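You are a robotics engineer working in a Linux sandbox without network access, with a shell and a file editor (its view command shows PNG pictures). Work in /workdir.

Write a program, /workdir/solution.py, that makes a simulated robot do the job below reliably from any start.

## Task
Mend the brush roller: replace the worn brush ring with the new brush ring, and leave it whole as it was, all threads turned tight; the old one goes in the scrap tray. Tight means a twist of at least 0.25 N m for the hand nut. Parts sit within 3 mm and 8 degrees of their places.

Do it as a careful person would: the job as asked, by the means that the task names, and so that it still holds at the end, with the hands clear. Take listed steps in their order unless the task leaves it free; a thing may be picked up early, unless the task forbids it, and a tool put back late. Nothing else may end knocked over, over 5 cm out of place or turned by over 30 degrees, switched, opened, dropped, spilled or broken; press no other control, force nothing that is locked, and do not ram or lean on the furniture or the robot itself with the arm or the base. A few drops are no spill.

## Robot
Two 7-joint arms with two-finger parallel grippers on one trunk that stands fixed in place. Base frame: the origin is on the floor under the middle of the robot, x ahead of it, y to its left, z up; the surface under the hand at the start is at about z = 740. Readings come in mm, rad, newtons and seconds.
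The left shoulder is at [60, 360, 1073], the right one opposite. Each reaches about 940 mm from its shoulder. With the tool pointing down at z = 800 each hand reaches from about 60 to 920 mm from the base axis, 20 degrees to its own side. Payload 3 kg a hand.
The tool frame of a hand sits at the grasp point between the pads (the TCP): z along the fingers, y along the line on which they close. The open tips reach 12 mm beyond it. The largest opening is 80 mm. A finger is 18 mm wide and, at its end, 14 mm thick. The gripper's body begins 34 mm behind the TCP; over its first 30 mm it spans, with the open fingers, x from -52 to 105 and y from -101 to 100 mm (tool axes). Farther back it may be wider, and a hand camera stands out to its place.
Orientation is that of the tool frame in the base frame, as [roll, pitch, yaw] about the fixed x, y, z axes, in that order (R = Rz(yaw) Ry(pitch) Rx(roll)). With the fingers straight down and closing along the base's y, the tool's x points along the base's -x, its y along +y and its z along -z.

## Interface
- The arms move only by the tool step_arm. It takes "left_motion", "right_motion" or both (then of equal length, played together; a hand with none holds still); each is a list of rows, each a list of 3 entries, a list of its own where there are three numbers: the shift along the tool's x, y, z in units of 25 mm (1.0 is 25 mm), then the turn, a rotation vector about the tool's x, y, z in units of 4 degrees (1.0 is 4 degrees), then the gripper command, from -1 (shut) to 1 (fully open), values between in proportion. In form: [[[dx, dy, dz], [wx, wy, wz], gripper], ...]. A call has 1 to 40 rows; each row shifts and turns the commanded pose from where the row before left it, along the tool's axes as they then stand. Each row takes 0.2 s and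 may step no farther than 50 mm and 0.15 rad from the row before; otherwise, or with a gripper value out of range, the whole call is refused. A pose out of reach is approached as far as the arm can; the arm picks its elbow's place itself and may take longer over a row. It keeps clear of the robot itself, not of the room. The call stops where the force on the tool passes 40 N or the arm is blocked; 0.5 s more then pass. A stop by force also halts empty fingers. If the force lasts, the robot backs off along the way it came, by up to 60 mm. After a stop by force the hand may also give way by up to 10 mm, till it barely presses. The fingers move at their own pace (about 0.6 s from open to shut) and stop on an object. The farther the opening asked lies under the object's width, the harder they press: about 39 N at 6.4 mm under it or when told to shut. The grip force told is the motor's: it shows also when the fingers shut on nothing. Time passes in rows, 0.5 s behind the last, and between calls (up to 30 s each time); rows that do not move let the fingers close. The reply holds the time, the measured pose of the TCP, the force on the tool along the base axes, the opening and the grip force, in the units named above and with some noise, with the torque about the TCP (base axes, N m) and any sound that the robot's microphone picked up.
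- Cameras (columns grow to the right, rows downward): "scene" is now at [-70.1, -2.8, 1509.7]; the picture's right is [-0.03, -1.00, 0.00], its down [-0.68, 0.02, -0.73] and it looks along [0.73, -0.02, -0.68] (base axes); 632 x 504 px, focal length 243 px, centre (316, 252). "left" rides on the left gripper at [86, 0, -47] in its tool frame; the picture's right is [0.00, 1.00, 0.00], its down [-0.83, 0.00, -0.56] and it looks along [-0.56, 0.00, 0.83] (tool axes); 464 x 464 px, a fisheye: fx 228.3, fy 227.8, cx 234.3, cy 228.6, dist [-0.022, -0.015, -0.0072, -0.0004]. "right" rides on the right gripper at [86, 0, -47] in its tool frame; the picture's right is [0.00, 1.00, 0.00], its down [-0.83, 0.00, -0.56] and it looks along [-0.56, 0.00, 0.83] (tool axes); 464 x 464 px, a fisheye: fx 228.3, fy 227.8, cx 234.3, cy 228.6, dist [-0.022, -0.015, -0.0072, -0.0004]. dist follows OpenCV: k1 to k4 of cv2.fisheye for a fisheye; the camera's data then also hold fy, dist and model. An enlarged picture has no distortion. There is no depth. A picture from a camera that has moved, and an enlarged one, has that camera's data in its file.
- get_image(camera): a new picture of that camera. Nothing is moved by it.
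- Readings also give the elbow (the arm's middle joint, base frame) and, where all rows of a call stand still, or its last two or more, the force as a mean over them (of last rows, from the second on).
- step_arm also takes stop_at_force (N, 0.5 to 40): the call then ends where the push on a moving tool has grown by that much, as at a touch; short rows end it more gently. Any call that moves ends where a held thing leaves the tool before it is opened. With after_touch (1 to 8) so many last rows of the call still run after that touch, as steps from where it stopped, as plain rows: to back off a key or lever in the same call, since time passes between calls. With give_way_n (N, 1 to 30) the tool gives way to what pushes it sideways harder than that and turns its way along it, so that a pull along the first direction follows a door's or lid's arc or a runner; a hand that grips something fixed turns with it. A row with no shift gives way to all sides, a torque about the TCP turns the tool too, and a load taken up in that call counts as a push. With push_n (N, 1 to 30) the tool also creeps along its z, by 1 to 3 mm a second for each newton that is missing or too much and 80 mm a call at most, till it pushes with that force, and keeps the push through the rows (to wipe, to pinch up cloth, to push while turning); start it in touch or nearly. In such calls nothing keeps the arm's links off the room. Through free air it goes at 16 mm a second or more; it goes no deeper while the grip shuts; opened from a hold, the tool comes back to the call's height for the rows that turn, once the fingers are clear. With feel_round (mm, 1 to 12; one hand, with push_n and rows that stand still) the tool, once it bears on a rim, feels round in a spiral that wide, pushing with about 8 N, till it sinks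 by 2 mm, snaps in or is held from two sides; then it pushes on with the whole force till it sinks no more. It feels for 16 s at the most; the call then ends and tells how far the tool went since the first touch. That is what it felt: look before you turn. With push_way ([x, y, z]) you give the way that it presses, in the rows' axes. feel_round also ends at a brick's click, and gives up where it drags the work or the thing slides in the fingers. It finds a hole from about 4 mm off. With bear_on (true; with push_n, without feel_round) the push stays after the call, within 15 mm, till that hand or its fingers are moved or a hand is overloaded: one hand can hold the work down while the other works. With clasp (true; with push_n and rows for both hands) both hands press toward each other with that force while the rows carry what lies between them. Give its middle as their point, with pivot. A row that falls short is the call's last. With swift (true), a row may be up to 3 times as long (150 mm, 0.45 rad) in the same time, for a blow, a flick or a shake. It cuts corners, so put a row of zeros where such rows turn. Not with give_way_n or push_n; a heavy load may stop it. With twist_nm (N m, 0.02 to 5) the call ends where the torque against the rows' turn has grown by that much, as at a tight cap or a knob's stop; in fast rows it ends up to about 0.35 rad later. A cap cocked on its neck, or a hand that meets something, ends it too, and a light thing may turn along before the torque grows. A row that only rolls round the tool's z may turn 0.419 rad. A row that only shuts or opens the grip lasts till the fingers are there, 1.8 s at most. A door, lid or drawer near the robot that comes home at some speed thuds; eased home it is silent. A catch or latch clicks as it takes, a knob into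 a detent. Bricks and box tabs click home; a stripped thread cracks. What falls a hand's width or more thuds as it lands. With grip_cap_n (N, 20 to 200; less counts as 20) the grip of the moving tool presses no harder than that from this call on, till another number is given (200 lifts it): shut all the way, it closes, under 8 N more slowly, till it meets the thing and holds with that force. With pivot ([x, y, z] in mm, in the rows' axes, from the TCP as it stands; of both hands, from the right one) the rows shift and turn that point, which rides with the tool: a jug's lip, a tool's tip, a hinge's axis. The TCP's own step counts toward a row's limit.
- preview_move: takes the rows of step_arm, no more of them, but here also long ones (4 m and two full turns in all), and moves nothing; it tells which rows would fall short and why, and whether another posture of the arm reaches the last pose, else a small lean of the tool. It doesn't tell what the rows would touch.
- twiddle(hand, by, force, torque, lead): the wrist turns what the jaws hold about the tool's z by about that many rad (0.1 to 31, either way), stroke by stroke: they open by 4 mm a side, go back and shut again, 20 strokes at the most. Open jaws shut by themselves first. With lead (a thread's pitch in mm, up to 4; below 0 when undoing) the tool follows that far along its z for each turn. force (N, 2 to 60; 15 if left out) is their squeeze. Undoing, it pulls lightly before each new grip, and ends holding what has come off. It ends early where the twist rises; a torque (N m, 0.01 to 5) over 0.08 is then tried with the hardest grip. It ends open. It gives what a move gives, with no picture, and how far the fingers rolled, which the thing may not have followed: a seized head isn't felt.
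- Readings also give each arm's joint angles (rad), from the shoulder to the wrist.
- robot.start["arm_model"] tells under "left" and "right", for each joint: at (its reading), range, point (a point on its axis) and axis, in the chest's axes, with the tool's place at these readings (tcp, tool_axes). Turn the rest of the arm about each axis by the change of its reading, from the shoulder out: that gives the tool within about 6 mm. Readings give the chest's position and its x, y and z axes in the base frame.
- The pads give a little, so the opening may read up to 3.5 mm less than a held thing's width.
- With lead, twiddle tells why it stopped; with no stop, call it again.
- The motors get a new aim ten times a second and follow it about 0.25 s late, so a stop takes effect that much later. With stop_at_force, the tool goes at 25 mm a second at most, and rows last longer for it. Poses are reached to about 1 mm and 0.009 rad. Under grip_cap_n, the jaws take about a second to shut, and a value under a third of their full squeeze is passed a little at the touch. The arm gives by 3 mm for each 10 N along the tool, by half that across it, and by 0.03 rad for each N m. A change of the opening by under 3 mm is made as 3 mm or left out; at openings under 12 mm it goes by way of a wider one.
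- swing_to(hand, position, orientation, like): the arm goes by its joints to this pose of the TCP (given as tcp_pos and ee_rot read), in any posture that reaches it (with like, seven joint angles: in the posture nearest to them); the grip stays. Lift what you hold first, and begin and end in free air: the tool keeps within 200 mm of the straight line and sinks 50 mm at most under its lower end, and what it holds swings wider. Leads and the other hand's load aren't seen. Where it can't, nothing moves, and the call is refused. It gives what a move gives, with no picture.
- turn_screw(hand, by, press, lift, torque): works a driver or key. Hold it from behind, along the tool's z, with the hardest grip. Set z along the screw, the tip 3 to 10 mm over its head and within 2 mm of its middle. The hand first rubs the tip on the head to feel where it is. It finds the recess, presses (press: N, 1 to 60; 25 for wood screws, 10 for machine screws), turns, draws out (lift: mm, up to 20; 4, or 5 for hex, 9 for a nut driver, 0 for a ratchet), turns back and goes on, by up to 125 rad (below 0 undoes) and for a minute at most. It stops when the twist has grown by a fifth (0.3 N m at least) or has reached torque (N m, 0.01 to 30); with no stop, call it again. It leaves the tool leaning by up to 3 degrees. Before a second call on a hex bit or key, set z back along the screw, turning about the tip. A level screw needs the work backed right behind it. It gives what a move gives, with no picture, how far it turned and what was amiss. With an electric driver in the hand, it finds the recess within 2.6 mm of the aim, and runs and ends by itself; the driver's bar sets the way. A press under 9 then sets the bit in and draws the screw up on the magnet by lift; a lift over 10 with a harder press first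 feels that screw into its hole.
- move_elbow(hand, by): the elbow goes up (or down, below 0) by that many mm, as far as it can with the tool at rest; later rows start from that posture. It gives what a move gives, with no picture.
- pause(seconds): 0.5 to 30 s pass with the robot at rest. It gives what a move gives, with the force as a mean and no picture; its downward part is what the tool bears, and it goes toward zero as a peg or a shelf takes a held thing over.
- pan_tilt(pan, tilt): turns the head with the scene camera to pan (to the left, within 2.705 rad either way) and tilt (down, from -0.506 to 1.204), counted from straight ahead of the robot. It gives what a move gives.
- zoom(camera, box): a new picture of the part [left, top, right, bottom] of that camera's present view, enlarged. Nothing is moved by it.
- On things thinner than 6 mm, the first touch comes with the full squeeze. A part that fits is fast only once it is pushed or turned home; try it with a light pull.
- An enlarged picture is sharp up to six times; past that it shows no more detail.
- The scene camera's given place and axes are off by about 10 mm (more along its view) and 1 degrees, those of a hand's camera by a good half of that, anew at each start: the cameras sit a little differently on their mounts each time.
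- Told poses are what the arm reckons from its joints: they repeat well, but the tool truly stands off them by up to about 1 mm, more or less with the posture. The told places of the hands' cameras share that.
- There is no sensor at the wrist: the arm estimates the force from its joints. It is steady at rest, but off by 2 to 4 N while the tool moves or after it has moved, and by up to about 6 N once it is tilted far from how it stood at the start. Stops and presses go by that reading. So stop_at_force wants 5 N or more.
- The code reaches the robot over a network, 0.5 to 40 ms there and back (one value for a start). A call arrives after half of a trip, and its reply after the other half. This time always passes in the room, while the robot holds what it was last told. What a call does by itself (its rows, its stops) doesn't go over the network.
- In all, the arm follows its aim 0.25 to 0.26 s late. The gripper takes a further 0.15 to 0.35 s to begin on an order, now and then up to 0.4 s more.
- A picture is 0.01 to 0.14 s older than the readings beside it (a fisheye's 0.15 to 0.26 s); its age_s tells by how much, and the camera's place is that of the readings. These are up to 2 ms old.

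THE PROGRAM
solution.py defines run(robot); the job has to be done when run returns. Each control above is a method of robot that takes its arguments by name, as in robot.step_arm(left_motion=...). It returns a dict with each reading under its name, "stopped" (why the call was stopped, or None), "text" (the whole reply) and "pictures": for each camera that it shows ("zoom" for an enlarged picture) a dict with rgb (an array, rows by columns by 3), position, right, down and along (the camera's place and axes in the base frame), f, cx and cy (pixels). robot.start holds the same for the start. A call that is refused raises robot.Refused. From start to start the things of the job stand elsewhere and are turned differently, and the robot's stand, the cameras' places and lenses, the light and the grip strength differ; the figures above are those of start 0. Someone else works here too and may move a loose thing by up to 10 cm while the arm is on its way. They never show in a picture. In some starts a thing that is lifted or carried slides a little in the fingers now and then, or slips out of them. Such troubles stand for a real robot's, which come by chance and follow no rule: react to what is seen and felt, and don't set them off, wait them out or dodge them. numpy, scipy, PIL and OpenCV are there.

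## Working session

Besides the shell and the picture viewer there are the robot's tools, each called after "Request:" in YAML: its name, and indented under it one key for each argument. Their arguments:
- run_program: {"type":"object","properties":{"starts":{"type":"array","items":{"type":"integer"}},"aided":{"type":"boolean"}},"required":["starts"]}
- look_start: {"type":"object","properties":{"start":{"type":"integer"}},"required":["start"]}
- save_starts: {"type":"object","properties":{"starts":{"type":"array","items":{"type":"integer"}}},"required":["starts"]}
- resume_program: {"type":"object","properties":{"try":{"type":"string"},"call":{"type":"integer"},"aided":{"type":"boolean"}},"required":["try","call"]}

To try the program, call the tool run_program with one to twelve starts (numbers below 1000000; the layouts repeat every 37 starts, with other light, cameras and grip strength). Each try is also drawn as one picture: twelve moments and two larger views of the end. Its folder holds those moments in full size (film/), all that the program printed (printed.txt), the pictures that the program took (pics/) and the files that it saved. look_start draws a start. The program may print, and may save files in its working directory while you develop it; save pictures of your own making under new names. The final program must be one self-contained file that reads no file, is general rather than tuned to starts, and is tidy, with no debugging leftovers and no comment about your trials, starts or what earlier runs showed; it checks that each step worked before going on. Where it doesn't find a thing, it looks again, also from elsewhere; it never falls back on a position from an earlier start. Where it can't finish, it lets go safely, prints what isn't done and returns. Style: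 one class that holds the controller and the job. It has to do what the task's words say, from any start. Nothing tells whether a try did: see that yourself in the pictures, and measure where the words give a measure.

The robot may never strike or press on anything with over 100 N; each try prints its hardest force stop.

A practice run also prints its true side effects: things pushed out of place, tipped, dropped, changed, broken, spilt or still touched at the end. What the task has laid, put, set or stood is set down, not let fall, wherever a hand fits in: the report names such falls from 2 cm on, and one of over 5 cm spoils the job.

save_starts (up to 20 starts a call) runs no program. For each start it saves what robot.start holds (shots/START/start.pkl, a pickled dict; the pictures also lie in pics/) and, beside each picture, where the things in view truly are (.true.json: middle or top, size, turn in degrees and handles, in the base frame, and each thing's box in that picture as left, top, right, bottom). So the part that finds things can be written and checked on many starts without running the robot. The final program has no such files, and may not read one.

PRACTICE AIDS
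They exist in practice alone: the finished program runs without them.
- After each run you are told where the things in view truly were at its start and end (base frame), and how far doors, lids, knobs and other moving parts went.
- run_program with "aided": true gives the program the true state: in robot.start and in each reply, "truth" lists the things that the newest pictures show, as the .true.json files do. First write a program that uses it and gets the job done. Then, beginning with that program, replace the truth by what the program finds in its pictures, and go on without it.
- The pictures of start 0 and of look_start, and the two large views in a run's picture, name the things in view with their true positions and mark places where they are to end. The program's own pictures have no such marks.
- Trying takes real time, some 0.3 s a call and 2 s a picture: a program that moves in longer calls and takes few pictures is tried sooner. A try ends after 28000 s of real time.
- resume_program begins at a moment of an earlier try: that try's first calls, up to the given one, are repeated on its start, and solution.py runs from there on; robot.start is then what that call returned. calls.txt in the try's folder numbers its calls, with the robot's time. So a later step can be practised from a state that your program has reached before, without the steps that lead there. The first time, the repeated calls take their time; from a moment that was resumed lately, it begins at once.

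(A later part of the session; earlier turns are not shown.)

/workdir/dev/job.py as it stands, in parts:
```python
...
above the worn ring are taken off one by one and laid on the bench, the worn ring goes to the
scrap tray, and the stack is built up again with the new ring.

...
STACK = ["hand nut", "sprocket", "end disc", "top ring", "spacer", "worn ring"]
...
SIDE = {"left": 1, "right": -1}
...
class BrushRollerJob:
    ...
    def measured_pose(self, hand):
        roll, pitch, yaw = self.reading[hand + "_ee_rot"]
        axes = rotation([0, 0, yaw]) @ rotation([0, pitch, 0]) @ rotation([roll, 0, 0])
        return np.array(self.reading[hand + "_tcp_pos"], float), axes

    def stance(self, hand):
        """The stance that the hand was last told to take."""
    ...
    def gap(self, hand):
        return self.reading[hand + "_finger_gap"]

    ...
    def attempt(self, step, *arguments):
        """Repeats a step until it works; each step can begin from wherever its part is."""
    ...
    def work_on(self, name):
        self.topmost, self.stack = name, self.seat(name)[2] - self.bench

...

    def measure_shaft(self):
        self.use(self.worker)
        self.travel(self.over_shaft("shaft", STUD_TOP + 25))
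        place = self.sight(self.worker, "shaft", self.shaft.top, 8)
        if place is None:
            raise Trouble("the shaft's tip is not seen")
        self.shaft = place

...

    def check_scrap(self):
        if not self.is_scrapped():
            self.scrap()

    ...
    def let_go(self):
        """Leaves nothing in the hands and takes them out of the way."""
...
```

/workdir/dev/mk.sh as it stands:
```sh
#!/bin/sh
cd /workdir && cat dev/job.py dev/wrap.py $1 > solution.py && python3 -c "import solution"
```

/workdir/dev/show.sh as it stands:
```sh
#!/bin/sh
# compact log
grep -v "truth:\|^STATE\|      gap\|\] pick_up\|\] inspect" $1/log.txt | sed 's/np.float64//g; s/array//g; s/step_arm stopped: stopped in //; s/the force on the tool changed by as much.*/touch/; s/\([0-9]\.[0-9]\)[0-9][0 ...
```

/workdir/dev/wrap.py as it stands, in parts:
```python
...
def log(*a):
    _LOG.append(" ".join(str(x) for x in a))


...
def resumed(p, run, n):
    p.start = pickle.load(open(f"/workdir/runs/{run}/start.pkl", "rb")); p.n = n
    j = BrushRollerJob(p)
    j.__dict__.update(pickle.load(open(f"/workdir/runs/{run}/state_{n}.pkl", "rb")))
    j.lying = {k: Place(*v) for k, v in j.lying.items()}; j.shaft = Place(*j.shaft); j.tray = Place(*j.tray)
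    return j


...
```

```bash
cd /workdir && sh dev/show.sh runs/050_start33 260 | tail -42
```

```text
 -> [([497.6, 49.2, 771.9]), ([497.6, 49.2, 771.9]), ([498.6, 48.2, 755.9]), ([438.6, 48.2, 755.9]), ([500.6, 108.2, 755.9])] cpu 1.1
[122 t=424] examine top ring [497.6 49.2 771.9]
[124 t=434] sight right top ring [497.6 49.2 771.9] 30 xyzwt
 -> [497.6 48.6 772. ] yaw 5.6 tilt [-2. -0.6] score 0.55 ERR [ 1.6 -0.4 -0. ] yawerr -0.4 truetilt 180 cpu 0.5 share 1.00
[125 t=434] sight right upturned top ring [497.6 49.2 771.9] 30 xyzwt
 -> [497.2 48.3 773.5] yaw 5.8 tilt [-0.7 0.2] score 0.93 ERR [ 1.2 -0.7 1.5] yawerr -0.2 truetilt 180 cpu 0.3 share 1.00
 -> True cpu 0.9
[126 t=434] turn_over upturned top ring top ring
[128 t=444] calibrate_on_bench left
[128 t=444] calibrate left sprocket [ 419. -101.7 759.9]
 -> [ 418.1 -100. 760.3] mount [ 0.4 -1.9 -4.1 0.4 0.2 -0.1] true (([ 418., -101., 760.]), -90.0, 0)
[166 t=515] sight left upturned top ring [497.2 48.3 771.9]
 -> [496. 50.6 771.9] yaw 6.1 tilt [0. 0.] score 1.00 ERR [ 0. 1.6 -0.1] yawerr 0.1 truetilt 180 cpu 0.2 share 1.00
[167 t=515] grasp upturned top ring left -98.8 35
[174 t=528] meeting left top ring
 -> (Stance(hand='left', point=([ 546.5, -158.5, 1001.9]), heading=-270.0, lean=-55.0), Stance(hand='right', point=([ 518. , -194.5, 1001.9]), heading=90.0, lean=90.0)) cpu 1.2
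 SLIP at [467.1, 56.1, 849.0] [400.8, -519.9, 1143.1] 0.0 79.6
 [175 t=530] row 4 (left hand): the held thing left the tool; the commanded pose is now the measured one
 turn_over TROUBLE the upturned top ring slipped out of the fingers
PRINT trying again: the upturned top ring slipped out of the fingers
[178 t=536] search top ring [466.8 53.9 845.7]
[181 t=549] candidates right top ring [466.8 53.9 845.7]
 -> [([494.8, 52.9, 771.9]), ([494.8, 52.9, 771.9]), ([496.8, 51.9, 755.9]), ([436.8, 51.9, 755.9]), ([496.8, 111.9, 755.9])] cpu 1.0
[182 t=549] examine top ring [494.8 52.9 771.9]
[184 t=559] sight right top ring [494.8 52.9 771.9] 30 xyzwt
 -> [494.7 52.6 772. ] yaw 8.9 tilt [-2. 0.4] score 0.53 ERR [ 1.7 -1.4 0. ] yawerr -1.1 truetilt 180 cpu 0.4 share 1.00
[185 t=559] sight right upturned top ring [494.8 52.9 771.9] 30 xyzwt
 -> [494.5 52.5 773.8] yaw 9.4 tilt [-0.7 0.5] score 0.93 ERR [ 1.5 -1.5 1.8] yawerr -0.6 truetilt 180 cpu 0.3 share 1.00
 -> True cpu 0.8
[186 t=559] turn_over upturned top ring top ring
[190 t=576] sight left upturned top ring [494.5 52.5 771.9]
 -> [493.2 54.5 771.9] yaw 9.8 tilt [0. 0.] score 1.00 ERR [ 0.2 0.5 -0.1] yawerr -0.2 truetilt 180 cpu 0.2 share 1.00
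[191 t=576] grasp upturned top ring left -95.1 35
[198 t=589] meeting left top ring
 -> (Stance(hand='left', point=([ 546.5, -158.5, 1001.9]), heading=-270.0, lean=-55.0), Stance(hand='right', point=([ 518. , -194.5, 1001.9]), heading=90.0, lean=90.0)) cpu 1.2
[209 t=627] park right
[211 t=636] set_down [318. 40. 771.9] right 180.0 0.0
 [216 t=652] row 8 (right hand): touch
[219 t=656] sight right top ring [318. 40. 771.9]
 -> [314.5 39.5 771.9] yaw 11.6 tilt [0. 0.] score 0.76 ERR [ 0.5 -0.5 -0.1] yawerr -0.4 truetilt 0 cpu 0.4 share 0.99
[220 t=656] take_off top ring
PRINT END 224 calls, clock 668.5 cpu 19
```

```bash
cd /workdir && cat > dev/res.sh <<'EOF'
#!/bin/sh
# dev/res.sh RUN STATE [lost-name]  : resume at the step saved in STATE, optional lost part, run the rest
cd /workdir
STEP=$(grep "^STATE $2 " runs/$1/log.txt | cut -d' ' -f3-)
cat > dev/xr.py <<EOT


def experiment(p):
    now = p.start
    j = resumed(p, "$1", $2)
    j.reading = now
    j.aim = {h: j.measured_pose(h) for h in SIDE}
    for h in SIDE: j.opening[h] = j.gap(h)
    step, args = "$STEP".split(" ", 1); args = eval(args)
    if "$3":
        if args: j.work_on(args[0])
        j.lying.pop("$3", None); j.lost["$3"] = j.stance("${4:-}" or j.worker).point
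    steps = [("take_off", (n,)) for n in STACK] + [("measure_shaft", ()), ("scrap", ())]
    steps += [("put_on", (n,)) for n in ["new ring"] + STACK[-2::-1]] + [("check_scrap", ())]
    for s, a in steps[steps.index((step, args)):][:${N:-99}]:
        j.attempt(getattr(j, s), *a)
    j.let_go()
EOT
sh dev/mk.sh dev/xr.py
EOF
N=1 sh dev/res.sh 047_start31 176; cat dev/xr.py | head -12
```

```text
def experiment(p):
    now = p.start
    j = resumed(p, "047_start31", 176)
    j.reading = now
    j.aim = {h: j.measured_pose(h) for h in SIDE}
    for h in SIDE: j.opening[h] = j.gap(h)
    step, args = "put_on ('new ring',)".split(" ", 1); args = eval(args)
    if "":
        if args: j.work_on(args[0])
        j.lying.pop("", None); j.lost[""] = j.stance("" or j.worker).point
```

Request:
resume_program:
  try: "runs/047_start31"
  call: 176
  aided: true

```text
start 31: the program ran to its end; ended at 749 s after 110 calls; force stops 0; side effects: none; picture: runs/051_start31/film.png
truly, at the start (base frame, mm): brush ring middle [697.0, -110.0, 790.0], turned -90.0 degrees; brush ring middle [745.0, 224.0, 756.0], turned -131.0 degrees; brush ring middle [697.0, -110.0, 878.0], turned -90.0 degrees; end disc middle [697.0, -110.0, 902.0], turned -90.0 degrees; sprocket middle [697.0, -110.0, 920.0], turned -90.0 degrees; hand nut middle [697.0, -110.0, 941.0], turned -90.0 degrees; worn brush ring middle [697.0, -110.0, 834.0], turned -90.0 degrees; scrap tray top [672.0, -288.0, 744.0], turned -94.0 degrees; scrap tray middle [672.0, -288.0, 757.0], turned -94.0 degrees; soft finger middle [716.0, 358.0, 797.0], turned -90.0 degrees
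truly, at the end (base frame, mm): brush ring middle [697.0, -110.0, 790.0], turned -90.0 degrees; brush ring middle [697.0, -110.0, 834.0], turned -90.0 degrees; spacer middle [436.0, -263.0, 746.0], turned -81.0 degrees; brush ring middle [416.0, -40.0, 756.0], turned -90.0 degrees; end disc middle [537.0, 17.0, 748.0], turned -90.0 degrees; sprocket middle [477.0, -181.0, 750.0], turned -83.0 degrees; hand nut middle [567.0, -159.0, 751.0], turned 87.0 degrees; worn brush ring middle [673.0, -289.0, 760.0], turned -85.0 degrees; scrap tray top [672.0, -288.0, 744.0], turned -94.0 degrees; air elbow middle [621.0, 430.0, 764.0], turned -90.0 degrees
truly, parts that move: way bar (green end pushed in: it drives in; red: o slides from -5 (shut) to 5 (open) mm: 5 at the start, 5 to 5 on the way, 5 at the end
END 286 calls, clock 749.2 cpu 11
```

```bash
cd /workdir && sh dev/show.sh runs/051_start31 200 | tail -62; N=1 sh dev/res.sh 047_start28 21 "hand nut"
```

```text
[176 t=0] put_on new ring
[177 t=530] calibrate_on_bench left
[177 t=530] calibrate left hand nut [496.8 -98.5 763.1]
[209 t=583] calibrate left end disc [536.8 18.3 756.1]
 -> [536.9 17.2 756.6] mount [ -0. 0.3 -10.4 -0.3 -0.4 0.3] true (([537., 17., 756.]), -90.0, 0)
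[247 t=659] sight left new ring [736.7 227.5 772.1]
 -> [744.9 224.3 772.1] yaw 19.0 tilt [0. 0.] score 0.89 ERR [-0.1 0.3 0.1] yawerr 0.0 truetilt 0 cpu 0.4 share 0.98
[248 t=659] grasp new ring left -220.9 0
[254 t=676] park left
[254 t=676] set_down [456.7 120. 772.1] left -179.3 0.0
 [258 t=686] row 9 (left hand): touch
[261 t=690] sight left new ring [456.7 120. 772.1]
 -> [459. 119. 772.1] yaw 1.1 tilt [0. 0.] score 0.83 ERR [-0. 0. 0.1] yawerr 0.1 truetilt 0 cpu 0.5 share 0.98
[266 t=707] sight right new ring [459. 119. 772.1]
 -> [458.3 120.3 772.1] yaw 1.0 tilt [0. 0.] score 0.88 ERR [-0.7 1.3 0.1] yawerr -0.0 truetilt 0 cpu 0.5 share 1.00
[267 t=707] grasp new ring right 90.3 62
[272 t=715] slide_on new ring
[272 t=715] line_up new ring
[274 t=721] sight right new ring [ 696.6 -108.5 1000.5] 10 xyzwt
 -> [ 696.5 -108.3 1002.5] yaw 0.6 tilt [ 0.6 -0.1] score 0.76 ERR [-0.5 0.7 0.5] yawerr 0.6 truetilt 0 cpu 0.5 share 0.60
 [279 t=734] row 8 (right hand): touch
[280 t=736] find_on_shaft new ring
[282 t=739] sight right new ring [ 696.6 -108.5 850.1] 6 xyzw
 -> [ 697.3 -108. 851.1] yaw 1.4 tilt [0. 0.] score 0.67 ERR [0.3 2. 1.1] yawerr 1.4 truetilt 0 cpu 0.4 share 1.00
PRINT END 286 calls, clock 749.2 cpu 11
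```

Request:
resume_program:
  try: "runs/047_start28"
  call: 33
  aided: true

```text
start 28: the program ran to its end; ended at 298 s after 30 calls; force stops 0; side effects: none; picture: runs/052_start28/film.png
truly, at the start (base frame, mm): brush ring middle [747.0, 40.0, 790.0], turned -90.0 degrees; brush ring middle [704.0, 201.0, 756.0], turned -49.0 degrees; brush ring middle [747.0, 40.0, 878.0], turned -90.0 degrees; end disc middle [747.0, 40.0, 902.0], turned -90.0 degrees; sprocket middle [747.0, 40.0, 920.0], turned -90.0 degrees; hand nut middle [747.0, 40.0, 941.0], turned -90.0 degrees; worn brush ring middle [747.0, 40.0, 834.0], turned -90.0 degrees; scrap tray top [805.0, -287.0, 744.0], turned -98.0 degrees
truly, at the end (base frame, mm): brush ring middle [747.0, 40.0, 790.0], turned -90.0 degrees; spacer middle [747.0, 40.0, 812.0], turned -90.0 degrees; brush ring middle [704.0, 201.0, 756.0], turned -49.0 degrees; spacer middle [747.0, 40.0, 856.0], turned -90.0 degrees; brush ring middle [747.0, 40.0, 878.0], turned -90.0 degrees; end disc middle [747.0, 40.0, 902.0], turned -90.0 degrees; sprocket middle [747.0, 40.0, 920.0], turned -90.0 degrees; hand nut middle [548.0, 38.0, 751.0], turned -30.0 degrees; worn brush ring middle [747.0, 40.0, 834.0], turned -90.0 degrees; scrap tray top [805.0, -287.0, 744.0], turned -98.0 degrees
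END 51 calls, clock 297.9 cpu 3
```

```bash
cd /workdir && sh dev/show.sh runs/052_start28 200 | tail -32
```

```text
[23 t=254] find_on_shaft hand nut
[24 t=259] sight left hand nut [747.8 42. 952.3] 6 xyzw
 -> None; true (([747. , 40. , 961.5]), -7.0, 0)
[25 t=259] sight left hand nut [747.8 42. 961.3] 6 xyzwt
 -> [747. 41.5 963.3] yaw 22.5 tilt [0.1 0.7] score 0.84 ERR [-0. 1.5 1.8] yawerr -0.5 truetilt 0 cpu 0.3 share 1.00
[26 t=259] sight left hand nut [747.8 42. 970.3] 6 xyzwt
 -> [746.9 41.6 963.4] yaw 22.4 tilt [0.3 0.6] score 0.84 ERR [-0.1 1.6 1.9] yawerr -0.6 truetilt 0 cpu 0.3 share 1.00
[27 t=259] take_off hand nut
[27 t=259] find_on_shaft hand nut
[28 t=261] sight left hand nut [747.8 42. 952.3] 6 xyzw
 -> None; true (([747. , 40. , 961.5]), -7.0, 0)
[29 t=261] sight left hand nut [747.8 42. 961.3] 6 xyzwt
 -> [747.3 41.6 962.9] yaw 22.5 tilt [0.4 0.4] score 0.84 ERR [0.3 1.6 1.4] yawerr -0.5 truetilt 0 cpu 0.3 share 1.00
[30 t=261] sight left hand nut [747.8 42. 970.3] 6 xyzwt
 -> [746.7 41.7 963.6] yaw 22.7 tilt [0.7 0.7] score 0.84 ERR [-0.3 1.7 2.1] yawerr -0.3 truetilt 0 cpu 0.3 share 1.00
[31 t=261] sight left hand nut [746.7 41.7 963.6]
 -> [746.8 41.7 963.6] yaw 22.4 tilt [0. 0.] score 0.82 ERR [-0.2 1.7 2.1] yawerr -0.6 truetilt 0 cpu 0.2 share 1.00
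[32 t=261] unscrew
[37 t=271] park left
[38 t=272] set_down [547.8 40. 762.3] left -180.0 0.0
 [43 t=283] row 8 (left hand): touch
[47 t=288] sight left hand nut [547.8 40. 762.3]
 -> [549.8 39.5 762.3] yaw 0.0 tilt [0. 0.] score 0.81 ERR [ 1.8 1.5 -0.2] yawerr 0.0 truetilt 0 cpu 0.2 share 1.00
PRINT END 51 calls, clock 297.9 cpu 3
```

```bash
cd /workdir && sh dev/mk.sh
```

```text
(no output)
```

Request:
run_program:
  starts: [36,37,38,39,40,41,42,43,44,45,46,47]
  aided: true

```text
start 36: the program ran to its end; ended at 1048 s after 365 calls; force stops 0; side effects: none; picture: runs/053_start36/film.png
truly, at the start (base frame, mm): brush ring middle [597.0, -10.0, 790.0], turned -90.0 degrees; brush ring middle [648.0, 233.0, 756.0], turned 156.0 degrees; brush ring middle [597.0, -10.0, 878.0], turned -90.0 degrees; end disc middle [597.0, -10.0, 902.0], turned -90.0 degrees; sprocket middle [597.0, -10.0, 920.0], turned -90.0 degrees; hand nut middle [597.0, -10.0, 941.0], turned -90.0 degrees; worn brush ring middle [597.0, -10.0, 834.0], turned -90.0 degrees; scrap tray top [693.0, -286.0, 744.0], turned -119.0 degrees
truly, at the end (base frame, mm): brush ring middle [597.0, -10.0, 790.0], turned -90.0 degrees; spacer middle [597.0, -10.0, 812.0], turned -90.0 degrees; brush ring middle [597.0, -10.0, 834.0], turned 151.0 degrees; brush ring middle [597.0, -10.0, 878.0], turned -90.0 degrees; end disc middle [597.0, -10.0, 902.0], turned -90.0 degrees; sprocket middle [597.0, -9.0, 920.0], turned -90.0 degrees; hand nut middle [597.0, -10.0, 941.0], turned 36.0 degrees; worn brush ring middle [693.0, -288.0, 760.0], turned -85.0 degrees; scrap tray top [693.0, -286.0, 744.0], turned -119.0 degrees; air elbow middle [521.0, 530.0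, 764.0], turned -90.0 degrees; air elbow middle [521.0, 482.0, 764.0], turned -90.0 degrees; electric cross screwdriver middle [716.0, 560.0, 899.0], turned -90.0 degrees; soft finger middle [616.0, 516.0, 797.0], turned -90.0 degrees; soft finger middle [616.0, 574.0, 797.0], turned -90.0 degrees; soft finger middle [616.0, 458.0, 797.0], turned -90.0 degrees; screw and elbow holder middle [527.0, 550.0, 748.0], turned -90.0 degrees
trying again: the spacer slipped out of the fingers
done: the roller has its new ring and the worn one is in the scrap tray
END 365 calls, clock 1047.8 cpu 31

start 37: the program ran to its end; ended at 1062 s after 369 calls; force stops 0; side effects: none; picture: runs/053_start37/film.png
truly, at the start (base frame, mm): brush ring middle [647.0, 40.0, 790.0], turned -90.0 degrees; brush ring middle [732.0, 191.0, 756.0], turned 142.0 degrees; brush ring middle [647.0, 40.0, 878.0], turned -90.0 degrees; end disc middle [647.0, 40.0, 902.0], turned -90.0 degrees; sprocket middle [647.0, 40.0, 920.0], turned -90.0 degrees; hand nut middle [647.0, 40.0, 941.0], turned -90.0 degrees; worn brush ring middle [647.0, 40.0, 834.0], turned -90.0 degrees; scrap tray top [665.0, -179.0, 744.0], turned -111.0 degrees; scrap tray middle [665.0, -179.0, 757.0], turned -111.0 degrees
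truly, at the end (base frame, mm): brush ring middle [647.0, 40.0, 790.0], turned -90.0 degrees; brush ring middle [647.0, 40.0, 834.0], turned 151.0 degrees; brush ring middle [647.0, 40.0, 878.0], turned -90.0 degrees; end disc middle [647.0, 40.0, 902.0], turned -90.0 degrees; sprocket middle [647.0, 40.0, 920.0], turned -89.0 degrees; hand nut middle [647.0, 40.0, 941.0], turned -145.0 degrees; worn brush ring middle [667.0, -180.0, 760.0], turned -90.0 degrees; scrap tray top [665.0, -179.0, 744.0], turned -111.0 degrees; air elbow middle [571.0, 532.0, 764.0], turned -90.0 degrees; air elbow middle [571.0, 580.0, 764.0], turned -90.0 degrees; soft finger middle [666.0, 508.0, 797.0], turned -90.0 degrees; soft finger middle [666.0, 566.0, 797.0], turned -90.0 degrees; screw and elbow holder middle [577.0, 600.0, 748.0], turned -90.0 degrees; soft finger middle [666.0, 624.0, 797.0], turned -90.0 degrees; electric cross screwdriver middle [766.0, 610.0, 899.0], turned -90.0 degrees
trying again: the worn ring slipped out of the fingers
trying again: the worn ring slipped out of the fingers
done: the roller has its new ring and the worn one is in the scrap tray
END 369 calls, clock 1062.2 cpu 31

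start 38: the program ran to its end; ended at 1011 s after 334 calls; force stops 0; side effects: none; picture: runs/053_start38/film.png
truly, at the start (base frame, mm): brush ring middle [647.0, 140.0, 790.0], turned -90.0 degrees; brush ring middle [702.0, 301.0, 756.0], turned -113.0 degrees; brush ring middle [647.0, 140.0, 878.0], turned -90.0 degrees; end disc middle [647.0, 140.0, 902.0], turned -90.0 degrees; sprocket middle [647.0, 140.0, 920.0], turned -90.0 degrees; hand nut middle [647.0, 140.0, 941.0], turned -90.0 degrees; worn brush ring middle [647.0, 140.0, 834.0], turned -90.0 degrees; scrap tray top [774.0, -138.0, 744.0], turned -92.0 degrees
truly, at the end (base frame, mm): brush ring middle [647.0, 140.0, 790.0], turned -90.0 degrees; brush ring middle [647.0, 140.0, 834.0], turned -90.0 degrees; spacer middle [647.0, 139.0, 856.0], turned -90.0 degrees; brush ring middle [647.0, 140.0, 878.0], turned -90.0 degrees; end disc middle [647.0, 139.0, 902.0], turned -90.0 degrees; sprocket middle [647.0, 140.0, 920.0], turned -90.0 degrees; hand nut middle [647.0, 140.0, 941.0], turned -155.0 degrees; worn brush ring middle [774.0, -136.0, 760.0], turned -90.0 degrees; scrap tray top [774.0, -138.0, 744.0], turned -92.0 degrees; air elbow middle [571.0, 632.0, 764.0], turned -90.0 degrees; soft finger middle [666.0, 608.0, 797.0], turned -90.0 degrees; air elbow middle [571.0, 680.0, 764.0], turned -90.0 degrees
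done: the roller has its new ring and the worn one is in the scrap tray
END 334 calls, clock 1010.9 cpu 28

start 39: the program ran to its end; ended at 1102 s after 379 calls; force stops 0; side effects: none; picture: runs/053_start39/film.png
truly, at the start (base frame, mm): brush ring middle [647.0, -60.0, 790.0], turned -90.0 degrees; brush ring middle [721.0, 229.0, 756.0], turned -131.0 degrees; brush ring middle [647.0, -60.0, 878.0], turned -90.0 degrees; end disc middle [647.0, -60.0, 902.0], turned -90.0 degrees; sprocket middle [647.0, -60.0, 920.0], turned -90.0 degrees; hand nut middle [647.0, -60.0, 941.0], turned -90.0 degrees; worn brush ring middle [647.0, -60.0, 834.0], turned -90.0 degrees; scrap tray top [653.0, -269.0, 744.0], turned -56.0 degrees; scrap tray middle [653.0, -269.0, 757.0], turned -56.0 degrees
truly, at the end (base frame, mm): brush ring middle [647.0, -60.0, 790.0], turned -90.0 degrees; spacer middle [647.0, -60.0, 812.0], turned -90.0 degrees; brush ring middle [647.0, -60.0, 834.0], turned -150.0 degrees; brush ring middle [647.0, -60.0, 878.0], turned -85.0 degrees; end disc middle [647.0, -61.0, 902.0], turned -89.0 degrees; sprocket middle [647.0, -60.0, 920.0], turned -90.0 degrees; hand nut middle [647.0, -60.0, 941.0], turned 37.0 degrees; worn brush ring middle [649.0, -259.0, 760.0], turned -120.0 degrees; scrap tray top [653.0, -269.0, 744.0], turned -56.0 degrees; air elbow middle [571.0, 480.0, 764.0], turned -90.0 degrees; air elbow middle [571.0, 432.0, 764.0], turned -90.0 degrees; soft finger middle [666.0, 524.0, 797.0], turned -90.0 degrees; screw and elbow holder middle [577.0, 500.0, 748.0], turned -90.0 degrees; soft finger middle [666.0, 466.0, 797.0], turned -90.0 degrees; electric cross screwdriver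 middle [766.0, 510.0, 899.0], turned -90.0 degrees; soft finger middle [666.0, 582.0, 797.0], turned -90.0 degrees
trying again: the top ring slipped out of the fingers
trying again: the worn ring does not go into the scrap tray
done: the roller has its new ring and the worn one is in the scrap tray
END 379 calls, clock 1102.0 cpu 34

start 40: the program ran to its end; ended at 947 s after 310 calls; force stops 0; side effects: none; picture: runs/053_start40/film.png
truly, at the start (base frame, mm): brush ring middle [647.0, -260.0, 790.0], turned -90.0 degrees; brush ring middle [517.0, -126.0, 756.0], turned -76.0 degrees; brush ring middle [647.0, -260.0, 878.0], turned -90.0 degrees; end disc middle [647.0, -260.0, 902.0], turned -90.0 degrees; sprocket middle [647.0, -260.0, 920.0], turned -90.0 degrees; hand nut middle [647.0, -260.0, 941.0], turned -90.0 degrees; worn brush ring middle [647.0, -260.0, 834.0], turned -90.0 degrees; scrap tray top [718.0, -567.0, 744.0], turned -87.0 degrees; soft finger middle [666.0, 208.0, 797.0], turned -90.0 degrees
truly, at the end (base frame, mm): brush ring middle [647.0, -260.0, 790.0], turned -90.0 degrees; spacer middle [647.0, -260.0, 812.0], turned -90.0 degrees; brush ring middle [648.0, -260.0, 834.0], turned -90.0 degrees; spacer middle [647.0, -259.0, 856.0], turned -91.0 degrees; brush ring middle [647.0, -260.0, 878.0], turned -90.0 degrees; end disc middle [647.0, -260.0, 902.0], turned -89.0 degrees; sprocket middle [647.0, -259.0, 920.0], turned -89.0 degrees; hand nut middle [647.0, -260.0, 941.0], turned 38.0 degrees; worn brush ring middle [723.0, -567.0, 760.0], turned -90.0 degrees; scrap tray top [718.0, -567.0, 744.0], turned -87.0 degrees
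truly, parts that move: way bar (green end pushed in: it drives in; red: o slides from -5 (shut) to 5 (open) mm: 5 at the start, 5 to 5 on the way, 5 at the end
done: the roller has its new ring and the worn one is in the scrap tray
END 310 calls, clock 946.9 cpu 25

start 41: the program ran to its end; ended at 1049 s after 376 calls; force stops 0; side effects: none; picture: runs/053_start41/film.png
truly, at the start (base frame, mm): brush ring middle [697.0, -10.0, 790.0], turned -90.0 degrees; brush ring middle [689.0, 253.0, 756.0], turned -100.0 degrees; brush ring middle [697.0, -10.0, 878.0], turned -90.0 degrees; end disc middle [697.0, -10.0, 902.0], turned -90.0 degrees; sprocket middle [697.0, -10.0, 920.0], turned -90.0 degrees; hand nut middle [697.0, -10.0, 941.0], turned -90.0 degrees; worn brush ring middle [697.0, -10.0, 834.0], turned -90.0 degrees; scrap tray top [669.0, -285.0, 744.0], turned -86.0 degrees; scrap tray middle [669.0, -285.0, 757.0], turned -86.0 degrees
truly, at the end (base frame, mm): brush ring middle [697.0, -10.0, 790.0], turned -90.0 degrees; brush ring middle [697.0, -9.0, 834.0], turned -90.0 degrees; brush ring middle [697.0, -9.0, 878.0], turned -89.0 degrees; end disc middle [697.0, -10.0, 902.0], turned -90.0 degrees; sprocket middle [697.0, -9.0, 920.0], turned -90.0 degrees; hand nut middle [697.0, -10.0, 941.0], turned 41.0 degrees; worn brush ring middle [669.0, -287.0, 760.0], turned -90.0 degrees; scrap tray top [669.0, -285.0, 744.0], turned -86.0 degrees; air elbow middle [621.0, 530.0, 764.0], turned -90.0 degrees; air elbow middle [621.0, 482.0, 764.0], turned -90.0 degrees
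trying again: the sprocket does not go down the shaft
done: the roller has its new ring and the worn one is in the scrap tray
END 376 calls, clock 1049.4 cpu 31

start 42: the program ran to its end; ended at 1029 s after 352 calls; force stops 0; side effects: none; picture: runs/053_start42/film.png
truly, at the start (base frame, mm): brush ring middle [597.0, -10.0, 790.0], turned -90.0 degrees; brush ring middle [649.0, 204.0, 756.0], turned -148.0 degrees; brush ring middle [597.0, -10.0, 878.0], turned -90.0 degrees; end disc middle [597.0, -10.0, 902.0], turned -90.0 degrees; sprocket middle [597.0, -10.0, 920.0], turned -90.0 degrees; hand nut middle [597.0, -10.0, 941.0], turned -90.0 degrees; worn brush ring middle [597.0, -10.0, 834.0], turned -90.0 degrees; scrap tray top [639.0, -270.0, 744.0], turned -91.0 degrees; electric cross screwdriver middle [716.0, 560.0, 899.0], turned -90.0 degrees
truly, at the end (base frame, mm): brush ring middle [597.0, -10.0, 790.0], turned -90.0 degrees; spacer middle [597.0, -10.0, 812.0], turned -90.0 degrees; brush ring middle [597.0, -10.0, 834.0], turned -149.0 degrees; brush ring middle [597.0, -10.0, 878.0], turned -91.0 degrees; end disc middle [597.0, -9.0, 902.0], turned -91.0 degrees; sprocket middle [597.0, -10.0, 920.0], turned -90.0 degrees; hand nut middle [597.0, -10.0, 941.0], turned 35.0 degrees; worn brush ring middle [641.0, -270.0, 760.0], turned -90.0 degrees; scrap tray top [639.0, -270.0, 744.0], turned -91.0 degrees; air elbow middle [521.0, 530.0, 764.0], turned -90.0 degrees; air elbow middle [521.0, 482.0, 764.0], turned -90.0 degrees; electric cross screwdriver middle [716.0, 560.0, 899.0], turned -90.0 degrees; soft finger middle [616.0, 516.0, 797.0], turned -90.0 degrees; soft finger middle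 [616.0, 574.0, 797.0], turned -90.0 degrees; soft finger middle [616.0, 458.0, 797.0], turned -90.0 degrees; screw and elbow holder middle [527.0, 550.0, 748.0], turned -90.0 degrees
done: the roller has its new ring and the worn one is in the scrap tray
END 352 calls, clock 1028.6 cpu 30

start 43: the program ran to its end; ended at 1047 s after 353 calls; force stops 0; side effects: none; picture: runs/053_start43/film.png
truly, at the start (base frame, mm): brush ring middle [647.0, 40.0, 790.0], turned -90.0 degrees; brush ring middle [633.0, 228.0, 756.0], turned -159.0 degrees; brush ring middle [647.0, 40.0, 878.0], turned -90.0 degrees; end disc middle [647.0, 40.0, 902.0], turned -90.0 degrees; sprocket middle [647.0, 40.0, 920.0], turned -90.0 degrees; hand nut middle [647.0, 40.0, 941.0], turned -90.0 degrees; worn brush ring middle [647.0, 40.0, 834.0], turned -90.0 degrees; scrap tray top [759.0, -225.0, 744.0], turned -116.0 degrees; soft finger middle [666.0, 508.0, 797.0], turned -90.0 degrees
truly, at the end (base frame, mm): brush ring middle [647.0, 40.0, 790.0], turned -90.0 degrees; spacer middle [647.0, 40.0, 812.0], turned -90.0 degrees; brush ring middle [647.0, 40.0, 834.0], turned 150.0 degrees; brush ring middle [647.0, 40.0, 878.0], turned -90.0 degrees; end disc middle [648.0, 40.0, 902.0], turned -87.0 degrees; sprocket middle [647.0, 40.0, 920.0], turned -91.0 degrees; hand nut middle [647.0, 40.0, 941.0], turned -141.0 degrees; worn brush ring middle [761.0, -223.0, 760.0], turned -90.0 degrees; scrap tray top [759.0, -225.0, 744.0], turned -116.0 degrees; air elbow middle [571.0, 532.0, 764.0], turned -90.0 degrees; air elbow middle [571.0, 580.0, 764.0], turned -90.0 degrees; soft finger middle [666.0, 508.0, 797.0], turned -90.0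 degrees; soft finger middle [666.0, 566.0, 797.0], turned -90.0 degrees; screw and elbow holder middle [577.0, 600.0, 748.0], turned -90.0 degrees; soft finger middle [666.0, 624.0, 797.0], turned -90.0 degrees; electric cross screwdriver middle [766.0, 610.0, 899.0], turned -90.0 degrees
trying again: the new ring slipped out of the fingers
done: the roller has its new ring and the worn one is in the scrap tray
END 353 calls, clock 1046.9 cpu 31

start 44: the program ran to its end; ended at 1040 s after 349 calls; force stops 0; side effects: none; picture: runs/053_start44/film.png
truly, at the start (base frame, mm): brush ring middle [697.0, -10.0, 790.0], turned -90.0 degrees; brush ring middle [633.0, 123.0, 756.0], turned 94.0 degrees; brush ring middle [697.0, -10.0, 878.0], turned -90.0 degrees; end disc middle [697.0, -10.0, 902.0], turned -90.0 degrees; sprocket middle [697.0, -10.0, 920.0], turned -90.0 degrees; hand nut middle [697.0, -10.0, 941.0], turned -90.0 degrees; worn brush ring middle [697.0, -10.0, 834.0], turned -90.0 degrees; scrap tray top [749.0, -292.0, 744.0], turned -111.0 degrees; scrap tray middle [749.0, -292.0, 757.0], turned -111.0 degrees
truly, at the end (base frame, mm): brush ring middle [697.0, -10.0, 790.0], turned -90.0 degrees; brush ring middle [697.0, -10.0, 834.0], turned 150.0 degrees; brush ring middle [697.0, -9.0, 878.0], turned -90.0 degrees; end disc middle [697.0, -11.0, 902.0], turned -90.0 degrees; sprocket middle [697.0, -10.0, 920.0], turned -89.0 degrees; hand nut middle [697.0, -10.0, 941.0], turned 29.0 degrees; worn brush ring middle [753.0, -288.0, 760.0], turned -90.0 degrees; scrap tray top [749.0, -292.0, 744.0], turned -111.0 degrees; air elbow middle [621.0, 530.0, 764.0], turned -90.0 degrees; air elbow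 middle [621.0, 482.0, 764.0], turned -90.0 degrees
done: the roller has its new ring and the worn one is in the scrap tray
END 349 calls, clock 1040.0 cpu 33

start 45: the program ran to its end; ended at 708 s after 259 calls; force stops 0; side effects: none; picture: runs/053_start45/film.png
truly, at the start (base frame, mm): brush ring middle [747.0, 90.0, 790.0], turned -90.0 degrees; brush ring middle [803.0, 362.0, 756.0], turned -170.0 degrees; brush ring middle [747.0, 90.0, 878.0], turned -90.0 degrees; end disc middle [747.0, 90.0, 902.0], turned -90.0 degrees; sprocket middle [747.0, 90.0, 920.0], turned -90.0 degrees; hand nut middle [747.0, 90.0, 941.0], turned -90.0 degrees; worn brush ring middle [747.0, 90.0, 834.0], turned -90.0 degrees; scrap tray top [849.0, -98.0, 744.0], turned -61.0 degrees
truly, at the end (base frame, mm): brush ring middle [747.0, 90.0, 790.0], turned -90.0 degrees; spacer middle [747.0, 90.0, 812.0], turned -90.0 degrees; brush ring middle [803.0, 362.0, 756.0], turned -170.0 degrees; spacer middle [608.0, 260.0, 746.0], turned -90.0 degrees; brush ring middle [588.0, -62.0, 756.0], turned -90.0 degrees; end disc middle [487.0, 20.0, 748.0], turned -90.0 degrees; sprocket middle [567.0, 180.0, 750.0], turned -89.0 degrees; hand nut middle [547.0, 100.0, 751.0], turned -93.0 degrees; worn brush ring middle [627.0, -180.0, 756.0], turned -90.0 degrees; scrap tray top [849.0, -98.0, 744.0], turned -61.0 degrees
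trying again: the worn ring does not go into the scrap tray
trying again: the worn ring does not go into the scrap tray
trying again: the worn ring does not go into the scrap tray
 **k)
  File "solution.py", line 1295, in scrap
    raise Trouble("the worn ring does not go into the scrap tray")
          ~~~~~~~^^^^^^^^^^^^^^^^^^^^^^^^^^^^^^^^^^^^^^^^^^^^^^^^^
  File "solution.py", line 1564, in _count
    if _seen[text] > (1 if "nut is not seen in its place" in text else 3): raise KeyboardInterrupt(text)
                                                                           ^^^^^^^^^^^^^^^^^^^^^^^^^^^^^
KeyboardInterrupt: the worn ring does not go into the scrap tray

END 259 calls, clock 707.9 cpu 40

start 46: the program ran to its end; ended at 1029 s after 351 calls; force stops 0; side effects: none; picture: runs/053_start46/film.png
truly, at the start (base frame, mm): brush ring middle [647.0, 40.0, 790.0], turned -90.0 degrees; brush ring middle [717.0, 256.0, 756.0], turned 38.0 degrees; brush ring middle [647.0, 40.0, 878.0], turned -90.0 degrees; end disc middle [647.0, 40.0, 902.0], turned -90.0 degrees; sprocket middle [647.0, 40.0, 920.0], turned -90.0 degrees; hand nut middle [647.0, 40.0, 941.0], turned -90.0 degrees; worn brush ring middle [647.0, 40.0, 834.0], turned -90.0 degrees; scrap tray top [676.0, -153.0, 744.0], turned -93.0 degrees; scrap tray middle [676.0, -153.0, 757.0], turned -93.0 degrees
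truly, at the end (base frame, mm): brush ring middle [647.0, 40.0, 790.0], turned -90.0 degrees; spacer middle [647.0, 40.0, 812.0], turned -90.0 degrees; brush ring middle [647.0, 40.0, 834.0], turned 30.0 degrees; brush ring middle [647.0, 40.0, 878.0], turned -91.0 degrees; end disc middle [647.0, 41.0, 902.0], turned -90.0 degrees; sprocket middle [647.0, 40.0, 920.0], turned -91.0 degrees; hand nut middle [647.0, 40.0, 941.0], turned -168.0 degrees; worn brush ring middle [679.0, -155.0, 760.0], turned -90.0 degrees; scrap tray top [676.0, -153.0, 744.0], turned -93.0 degrees; air elbow middle [571.0, 532.0, 764.0], turned -90.0 degrees; air elbow middle [571.0, 580.0, 764.0], turned -90.0 degrees; soft finger middle [666.0, 508.0, 797.0], turned -90.0 degrees; soft finger middle [666.0, 566.0, 797.0], turned -90.0 degrees; screw and elbow holder middle [577.0, 600.0, 748.0], turned -90.0 degrees; soft finger middle [666.0, 624.0, 797.0], turned -90.0 degrees; electric cross screwdriver middle [766.0, 610.0, 899.0], turned -90.0 degrees
done: the roller has its new ring and the worn one is in the scrap tray
END 351 calls, clock 1028.8 cpu 30

start 47: the program ran to its end; ended at 1019 s after 341 calls; force stops 0; side effects: none; picture: runs/053_start47/film.png
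truly, at the start (base frame, mm): brush ring middle [747.0, 40.0, 790.0], turned -90.0 degrees; brush ring middle [806.0, 369.0, 756.0], turned -100.0 degrees; brush ring middle [747.0, 40.0, 878.0], turned -90.0 degrees; end disc middle [747.0, 40.0, 902.0], turned -90.0 degrees; sprocket middle [747.0, 40.0, 920.0], turned -90.0 degrees; hand nut middle [747.0, 40.0, 941.0], turned -90.0 degrees; worn brush ring middle [747.0, 40.0, 834.0], turned -90.0 degrees; scrap tray top [767.0, -166.0, 744.0], turned -98.0 degrees
truly, at the end (base frame, mm): brush ring middle [747.0, 40.0, 790.0], turned -90.0 degrees; brush ring middle [747.0, 40.0, 834.0], turned -90.0 degrees; brush ring middle [747.0, 40.0, 878.0], turned -90.0 degrees; end disc middle [747.0, 41.0, 902.0], turned -89.0 degrees; sprocket middle [747.0, 40.0, 920.0], turned -90.0 degrees; hand nut middle [747.0, 40.0, 941.0], turned -161.0 degrees; worn brush ring middle [771.0, -164.0, 760.0], turned -90.0 degrees; scrap tray top [767.0, -166.0, 744.0], turned -98.0 degrees
done: the roller has its new ring and the worn one is in the scrap tray
END 341 calls, clock 1019.3 cpu 28
```

```bash
cd /workdir; sh dev/show.sh runs/053_start45 240 | sed -n '/measure_shaft/,$p' | head -70; echo ======; sh dev/show.sh runs/053_start39 240 | sed -n '/measure_shaft/,/put_on new/p'; echo =====;  sh dev/show.sh runs/053_start41 240 | sed -n '/put_on sprocket/,/put_on hand/p'
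```

```text
[140 t=471] measure_shaft
[143 t=478] sight left shaft [747.1 90.5 951.1] 8
 -> [746.6 89.9 951.1] yaw -0.2 tilt [0. 0.] score 0.66 cpu 0.1 
[144 t=478] scrap
[146 t=489] calibrate_on_bench right
[146 t=489] calibrate right end disc [487.3 19.9 757.1]
 -> [488.6 19.5 754.8] mount [ 5.4 -5.6 9.6 0.6 -0.4 -0.1] true (([487., 20., 756.]), -90.0, 0)
[181 t=556] sight right worn ring [ 667.3 -200.4 773.1]
 -> [ 666.7 -201.2 773.1] yaw 0.3 tilt [0. 0.] score 0.69 ERR [-0.3 -0.2 1.1] yawerr 0.3 truetilt 0 cpu 0.3 share 1.00
[182 t=556] grasp worn ring right 180.3 -20
[187 t=565] look_for_tray right 225.0 -20
 -> Place(top=([851.1, -93.5, 745.1]), yaw=120, tilt=([0., 0.]), score=1.4) [([849.0, -98.0, 744.0], -61.0)]
 scrap TROUBLE the worn ring does not go into the scrap tray
PRINT trying again: the worn ring does not go into the scrap tray
[190 t=571] park right
[190 t=571] set_down [ 627.1 -180. 773.1] right 179.7 -20.0
 [194 t=583] row 9 (right hand): touch
[198 t=588] sight right worn ring [ 627.1 -180. 773.1]
 -> [ 627.4 -179.6 773.1] yaw 0.2 tilt [0. 0.] score 0.64 ERR [-0.6 -0.6 1.1] yawerr 0.2 truetilt 0 cpu 0.3 share 1.00
[199 t=588] scrap
[202 t=599] sight right worn ring [ 627.4 -179.6 773.1]
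 -> [ 628.9 -179.3 773.1] yaw -0.0 tilt [0. 0.] score 1.02 ERR [ 0.9 -0.3 1.1] yawerr -0.0 truetilt 0 cpu 0.3 share 1.00
[203 t=599] grasp worn ring right 119.9 35
[207 t=606] look_for_tray right 75.0 35
 -> Place(top=([847.1, -89.5, 745.1]), yaw=30, tilt=([0., 0.]), score=1.0) [([849.0, -98.0, 744.0], -61.0)]
 scrap TROUBLE the worn ring does not go into the scrap tray
PRINT trying again: the worn ring does not go into the scrap tray
[210 t=612] park right
[210 t=612] set_down [ 627.1 -180. 773.1] right 119.7 35.0
 [214 t=624] row 9 (right hand): touch
[218 t=629] sight right worn ring [ 627.1 -180. 773.1]
 -> [ 628.5 -179.5 773.1] yaw -0.7 tilt [0. 0.] score 1.05 ERR [1.5 0.5 1.1] yawerr 0.3 truetilt 0 cpu 0.4 share 1.00
[219 t=629] scrap
[220 t=633] sight right worn ring [ 628.5 -179.5 773.1]
 -> [ 628.2 -179.6 773.1] yaw -0.6 tilt [0. 0.] score 1.08 ERR [1.2 0.4 1.1] yawerr 0.4 truetilt 0 cpu 0.4 share 1.00
[221 t=633] grasp worn ring right 119.4 50
[225 t=640] look_for_tray right 75.0 50
 -> Place(top=([847.1, -89.5, 745.1]), yaw=30, tilt=([0., 0.]), score=0.7) [([849.0, -98.0, 744.0], -61.0)]
 scrap TROUBLE the worn ring does not go into the scrap tray
PRINT trying again: the worn ring does not go into the scrap tray
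[228 t=646] park right
[228 t=646] set_down [ 627.1 -180. 773.1] right 119.7 50.0
 [232 t=658] row 9 (right hand): touch
[236 t=663] sight right worn ring [ 627.1 -180. 773.1]
 -> [ 628.9 -180.2 773.1] yaw -0.0 tilt [0. 0.] score 1.09 ERR [0.9 0.8 1.1] yawerr -0.0 truetilt 0 cpu 0.4 share 1.00
[237 t=663] scrap
[238 t=666] sight right worn ring [ 628.9 -180.2 773.1]
 -> [ 629. -180.3 773.1] yaw -0.4 tilt [0. 0.] score 1.07 ERR [1. 0.7 1.1] yawerr -0.4 truetilt 0 cpu 0.4 share 1.00
[239 t=666] grasp worn ring right 119.6 50
[243 t=674] look_for_tray right 75.0 50
 -> Place(top=([847.1, -89.5, 745.1]), yaw=30, tilt=([0., 0.]), score=0.7) [([849.0, -98.0, 744.0], -61.0)]
[246 t=679] park right
[246 t=679] set_down [ 627.1 -180. 773.1] right 119.7 50.0
 [250 t=691] row 8 (right hand): touch
[254 t=696] sight right worn ring [ 627.1 -180. 773.1]
 -> [ 628.1 -179.6 773.1] yaw -0.0 tilt [0. 0.] score 1.09 ERR [1.1 0.4 1.1] yawerr -0.0 truetilt 0 cpu 0.4 share 1.00
PRINT **k)
 File "solution.py", line 1295, in scrap
 raise Trouble("the worn ring does not go into the scrap tray")
 ~~~~~~~^^^^^^^^^^^^^^^^^^^^^^^^^^^^^^^^^^^^^^^^^^^^^^^^^
 File "solution.py", line 1564, in _count
 if _seen[text] > (1 if "nut is not seen in its place" in text else 3): raise KeyboardInterrupt(text)
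 ^^^^^^^^^^^^^^^^^^^^^^^^^^^^^
KeyboardInterrupt: the worn ring does not go into the scrap tray

PRINT END 259 calls, clock 707.9 cpu 40
======
[149 t=475] measure_shaft
[152 t=482] sight right shaft [647.9 -59.3 949.3] 8
 -> [647.9 -59. 949.3] yaw 0.3 tilt [0. 0.] score 0.96 cpu 0.1 
[153 t=482] scrap
[156 t=491] sight right worn ring [ 429.1 -298.8 771.3]
 -> [ 429. -298.8 771.3] yaw -3.9 tilt [0. 0.] score 0.87 ERR [ 1. 1.2 -0.7] yawerr 0.1 truetilt 0 cpu 0.3 share 1.00
[157 t=491] grasp worn ring right 176.1 0
[161 t=499] look_for_tray right 300.0 0
 -> Place(top=([ 651.9, -267.3, 743.3]), yaw=126, tilt=([0., 0.]), score=1.4) [([653.0, -269.0, 744.0], -56.0)]
 scrap TROUBLE the worn ring does not go into the scrap tray
PRINT trying again: the worn ring does not go into the scrap tray
[164 t=508] park right
[164 t=508] set_down [ 427.9 -300. 771.3] right 180.2 0.0
 [168 t=522] row 9 (right hand): touch
[171 t=526] sight right worn ring [ 427.9 -300. 771.3]
 -> [ 428.9 -298.9 771.3] yaw -0.1 tilt [0. 0.] score 0.83 ERR [ 0.9 1.1 -0.7] yawerr -0.1 truetilt 0 cpu 0.3 share 1.00
[172 t=526] scrap
[175 t=535] sight right worn ring [ 428.9 -298.9 771.3]
 -> [ 428.7 -299.1 771.3] yaw 0.0 tilt [0. 0.] score 1.00 ERR [ 0.7 0.9 -0.7] yawerr 0.0 truetilt 0 cpu 0.4 share 1.00
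[176 t=535] grasp worn ring right 120.0 35
[180 t=542] look_for_tray right 90.0 35
 -> Place(top=([ 647.9, -259.3, 743.3]), yaw=36, tilt=([0., 0.]), score=1.0) [([653.0, -269.0, 744.0], -56.0)]
[183 t=548] set_down [ 647.9 -259.3 775.3] right 90.0 35
 [187 t=556] row 9 (right hand): touch
[191 t=561] sight right worn ring [ 647.9 -259.3 775.3]
 -> [ 649.7 -258.3 775.3] yaw -29.7 tilt [0. 0.] score 1.02 ERR [ 0.7 0.7 -0.7] yawerr 0.3 truetilt 0 cpu 0.4 share 0.67
[192 t=561] look_for_tray right 300.0 -20
 -> Place(top=([ 647.9, -259.3, 743.3]), yaw=36, tilt=([0., 0.]), score=1.0) [([653.0, -269.0, 744.0], -56.0)]
[196 t=575] sight right worn ring [ 649.7 -258.3 775.3]
 -> [ 649.7 -257.2 775.3] yaw 30.0 tilt [0. 0.] score 0.91 ERR [ 0.7 1.8 -0.7] yawerr -0.0 truetilt 0 cpu 0.3 share 0.80
[197 t=575] put_on new ring
=====
[303 t=762] put_on sprocket
[305 t=767] sight right sprocket [ 494.9 -100.4 760.3]
 -> [ 494.8 -100.4 760.3] yaw 0.5 tilt [0. 0.] score 0.89 ERR [-0.2 -0.4 0.3] yawerr 0.5 truetilt 0 cpu 0.2 share 1.00
[306 t=767] grasp sprocket right 90.2 50
[311 t=775] slide_on sprocket
[311 t=775] line_up sprocket
[313 t=781] sight right sprocket [ 696.2 -10.1 1002. ] 10 xyzwt
 -> [ 694.5 -9.8 1001.3] yaw 0.3 tilt [-0.7 -0. ] score 0.70 ERR [-1.5 -0.8 0.3] yawerr 0.3 truetilt 0 cpu 0.2 share 1.00
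 [316 t=787] row 21 (right hand): touch
[317 t=789] line_up sprocket
[319 t=791] sight right sprocket [ 696.2 -10.1 1002. ] 10 xyzwt
 -> [ 695.1 -10.2 1001.4] yaw 0.4 tilt [-0.7 -0.6] score 0.75 ERR [-0.9 -1.2 0.4] yawerr 0.4 truetilt 0 cpu 0.3 share 1.00
 [322 t=797] row 21 (right hand): touch
 slide_on TROUBLE the sprocket does not go down the shaft
 put_on TROUBLE the sprocket does not go down the shaft
PRINT trying again: the sprocket does not go down the shaft
[323 t=799] park right
[323 t=799] set_down [ 496.3 -100. 760.3] right 90.0 50.0
 [328 t=810] row 8 (right hand): touch
[332 t=815] sight right sprocket [ 496.3 -100. 760.3]
 -> [ 495.5 -100.9 760.3] yaw 0.1 tilt [0. 0.] score 0.91 ERR [-0.5 -0.9 0.3] yawerr 0.1 truetilt 0 cpu 0.2 share 1.00
[333 t=815] put_on sprocket
[334 t=816] sight right sprocket [ 495.5 -100.9 760.3]
 -> [ 495.6 -100.5 760.3] yaw 0.1 tilt [0. 0.] score 0.91 ERR [-0.4 -0.5 0.3] yawerr 0.1 truetilt 0 cpu 0.3 share 1.00
[335 t=816] grasp sprocket right 89.8 50
[339 t=823] slide_on sprocket
[339 t=823] line_up sprocket
[341 t=829] sight right sprocket [ 696.2 -10.1 1002. ] 10 xyzwt
 -> [ 694.3 -11.1 1002. ] yaw -0.0 tilt [-0.7 -0.4] score 0.76 ERR [-0.7 -0.1 1. ] yawerr -0.0 truetilt 0 cpu 0.2 share 1.00
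 [346 t=838] row 8 (right hand): touch
[347 t=839] find_on_shaft sprocket
[349 t=842] sight right sprocket [696.2 -10.1 930.3] 6 xyzw
 -> [696.4 -10. 930.3] yaw 0.5 tilt [0. 0.] score 0.94 ERR [-0.6 -1. 0.3] yawerr 0.5 truetilt 0 cpu 0.2 share 1.00
[350 t=842] put_on hand nut
```

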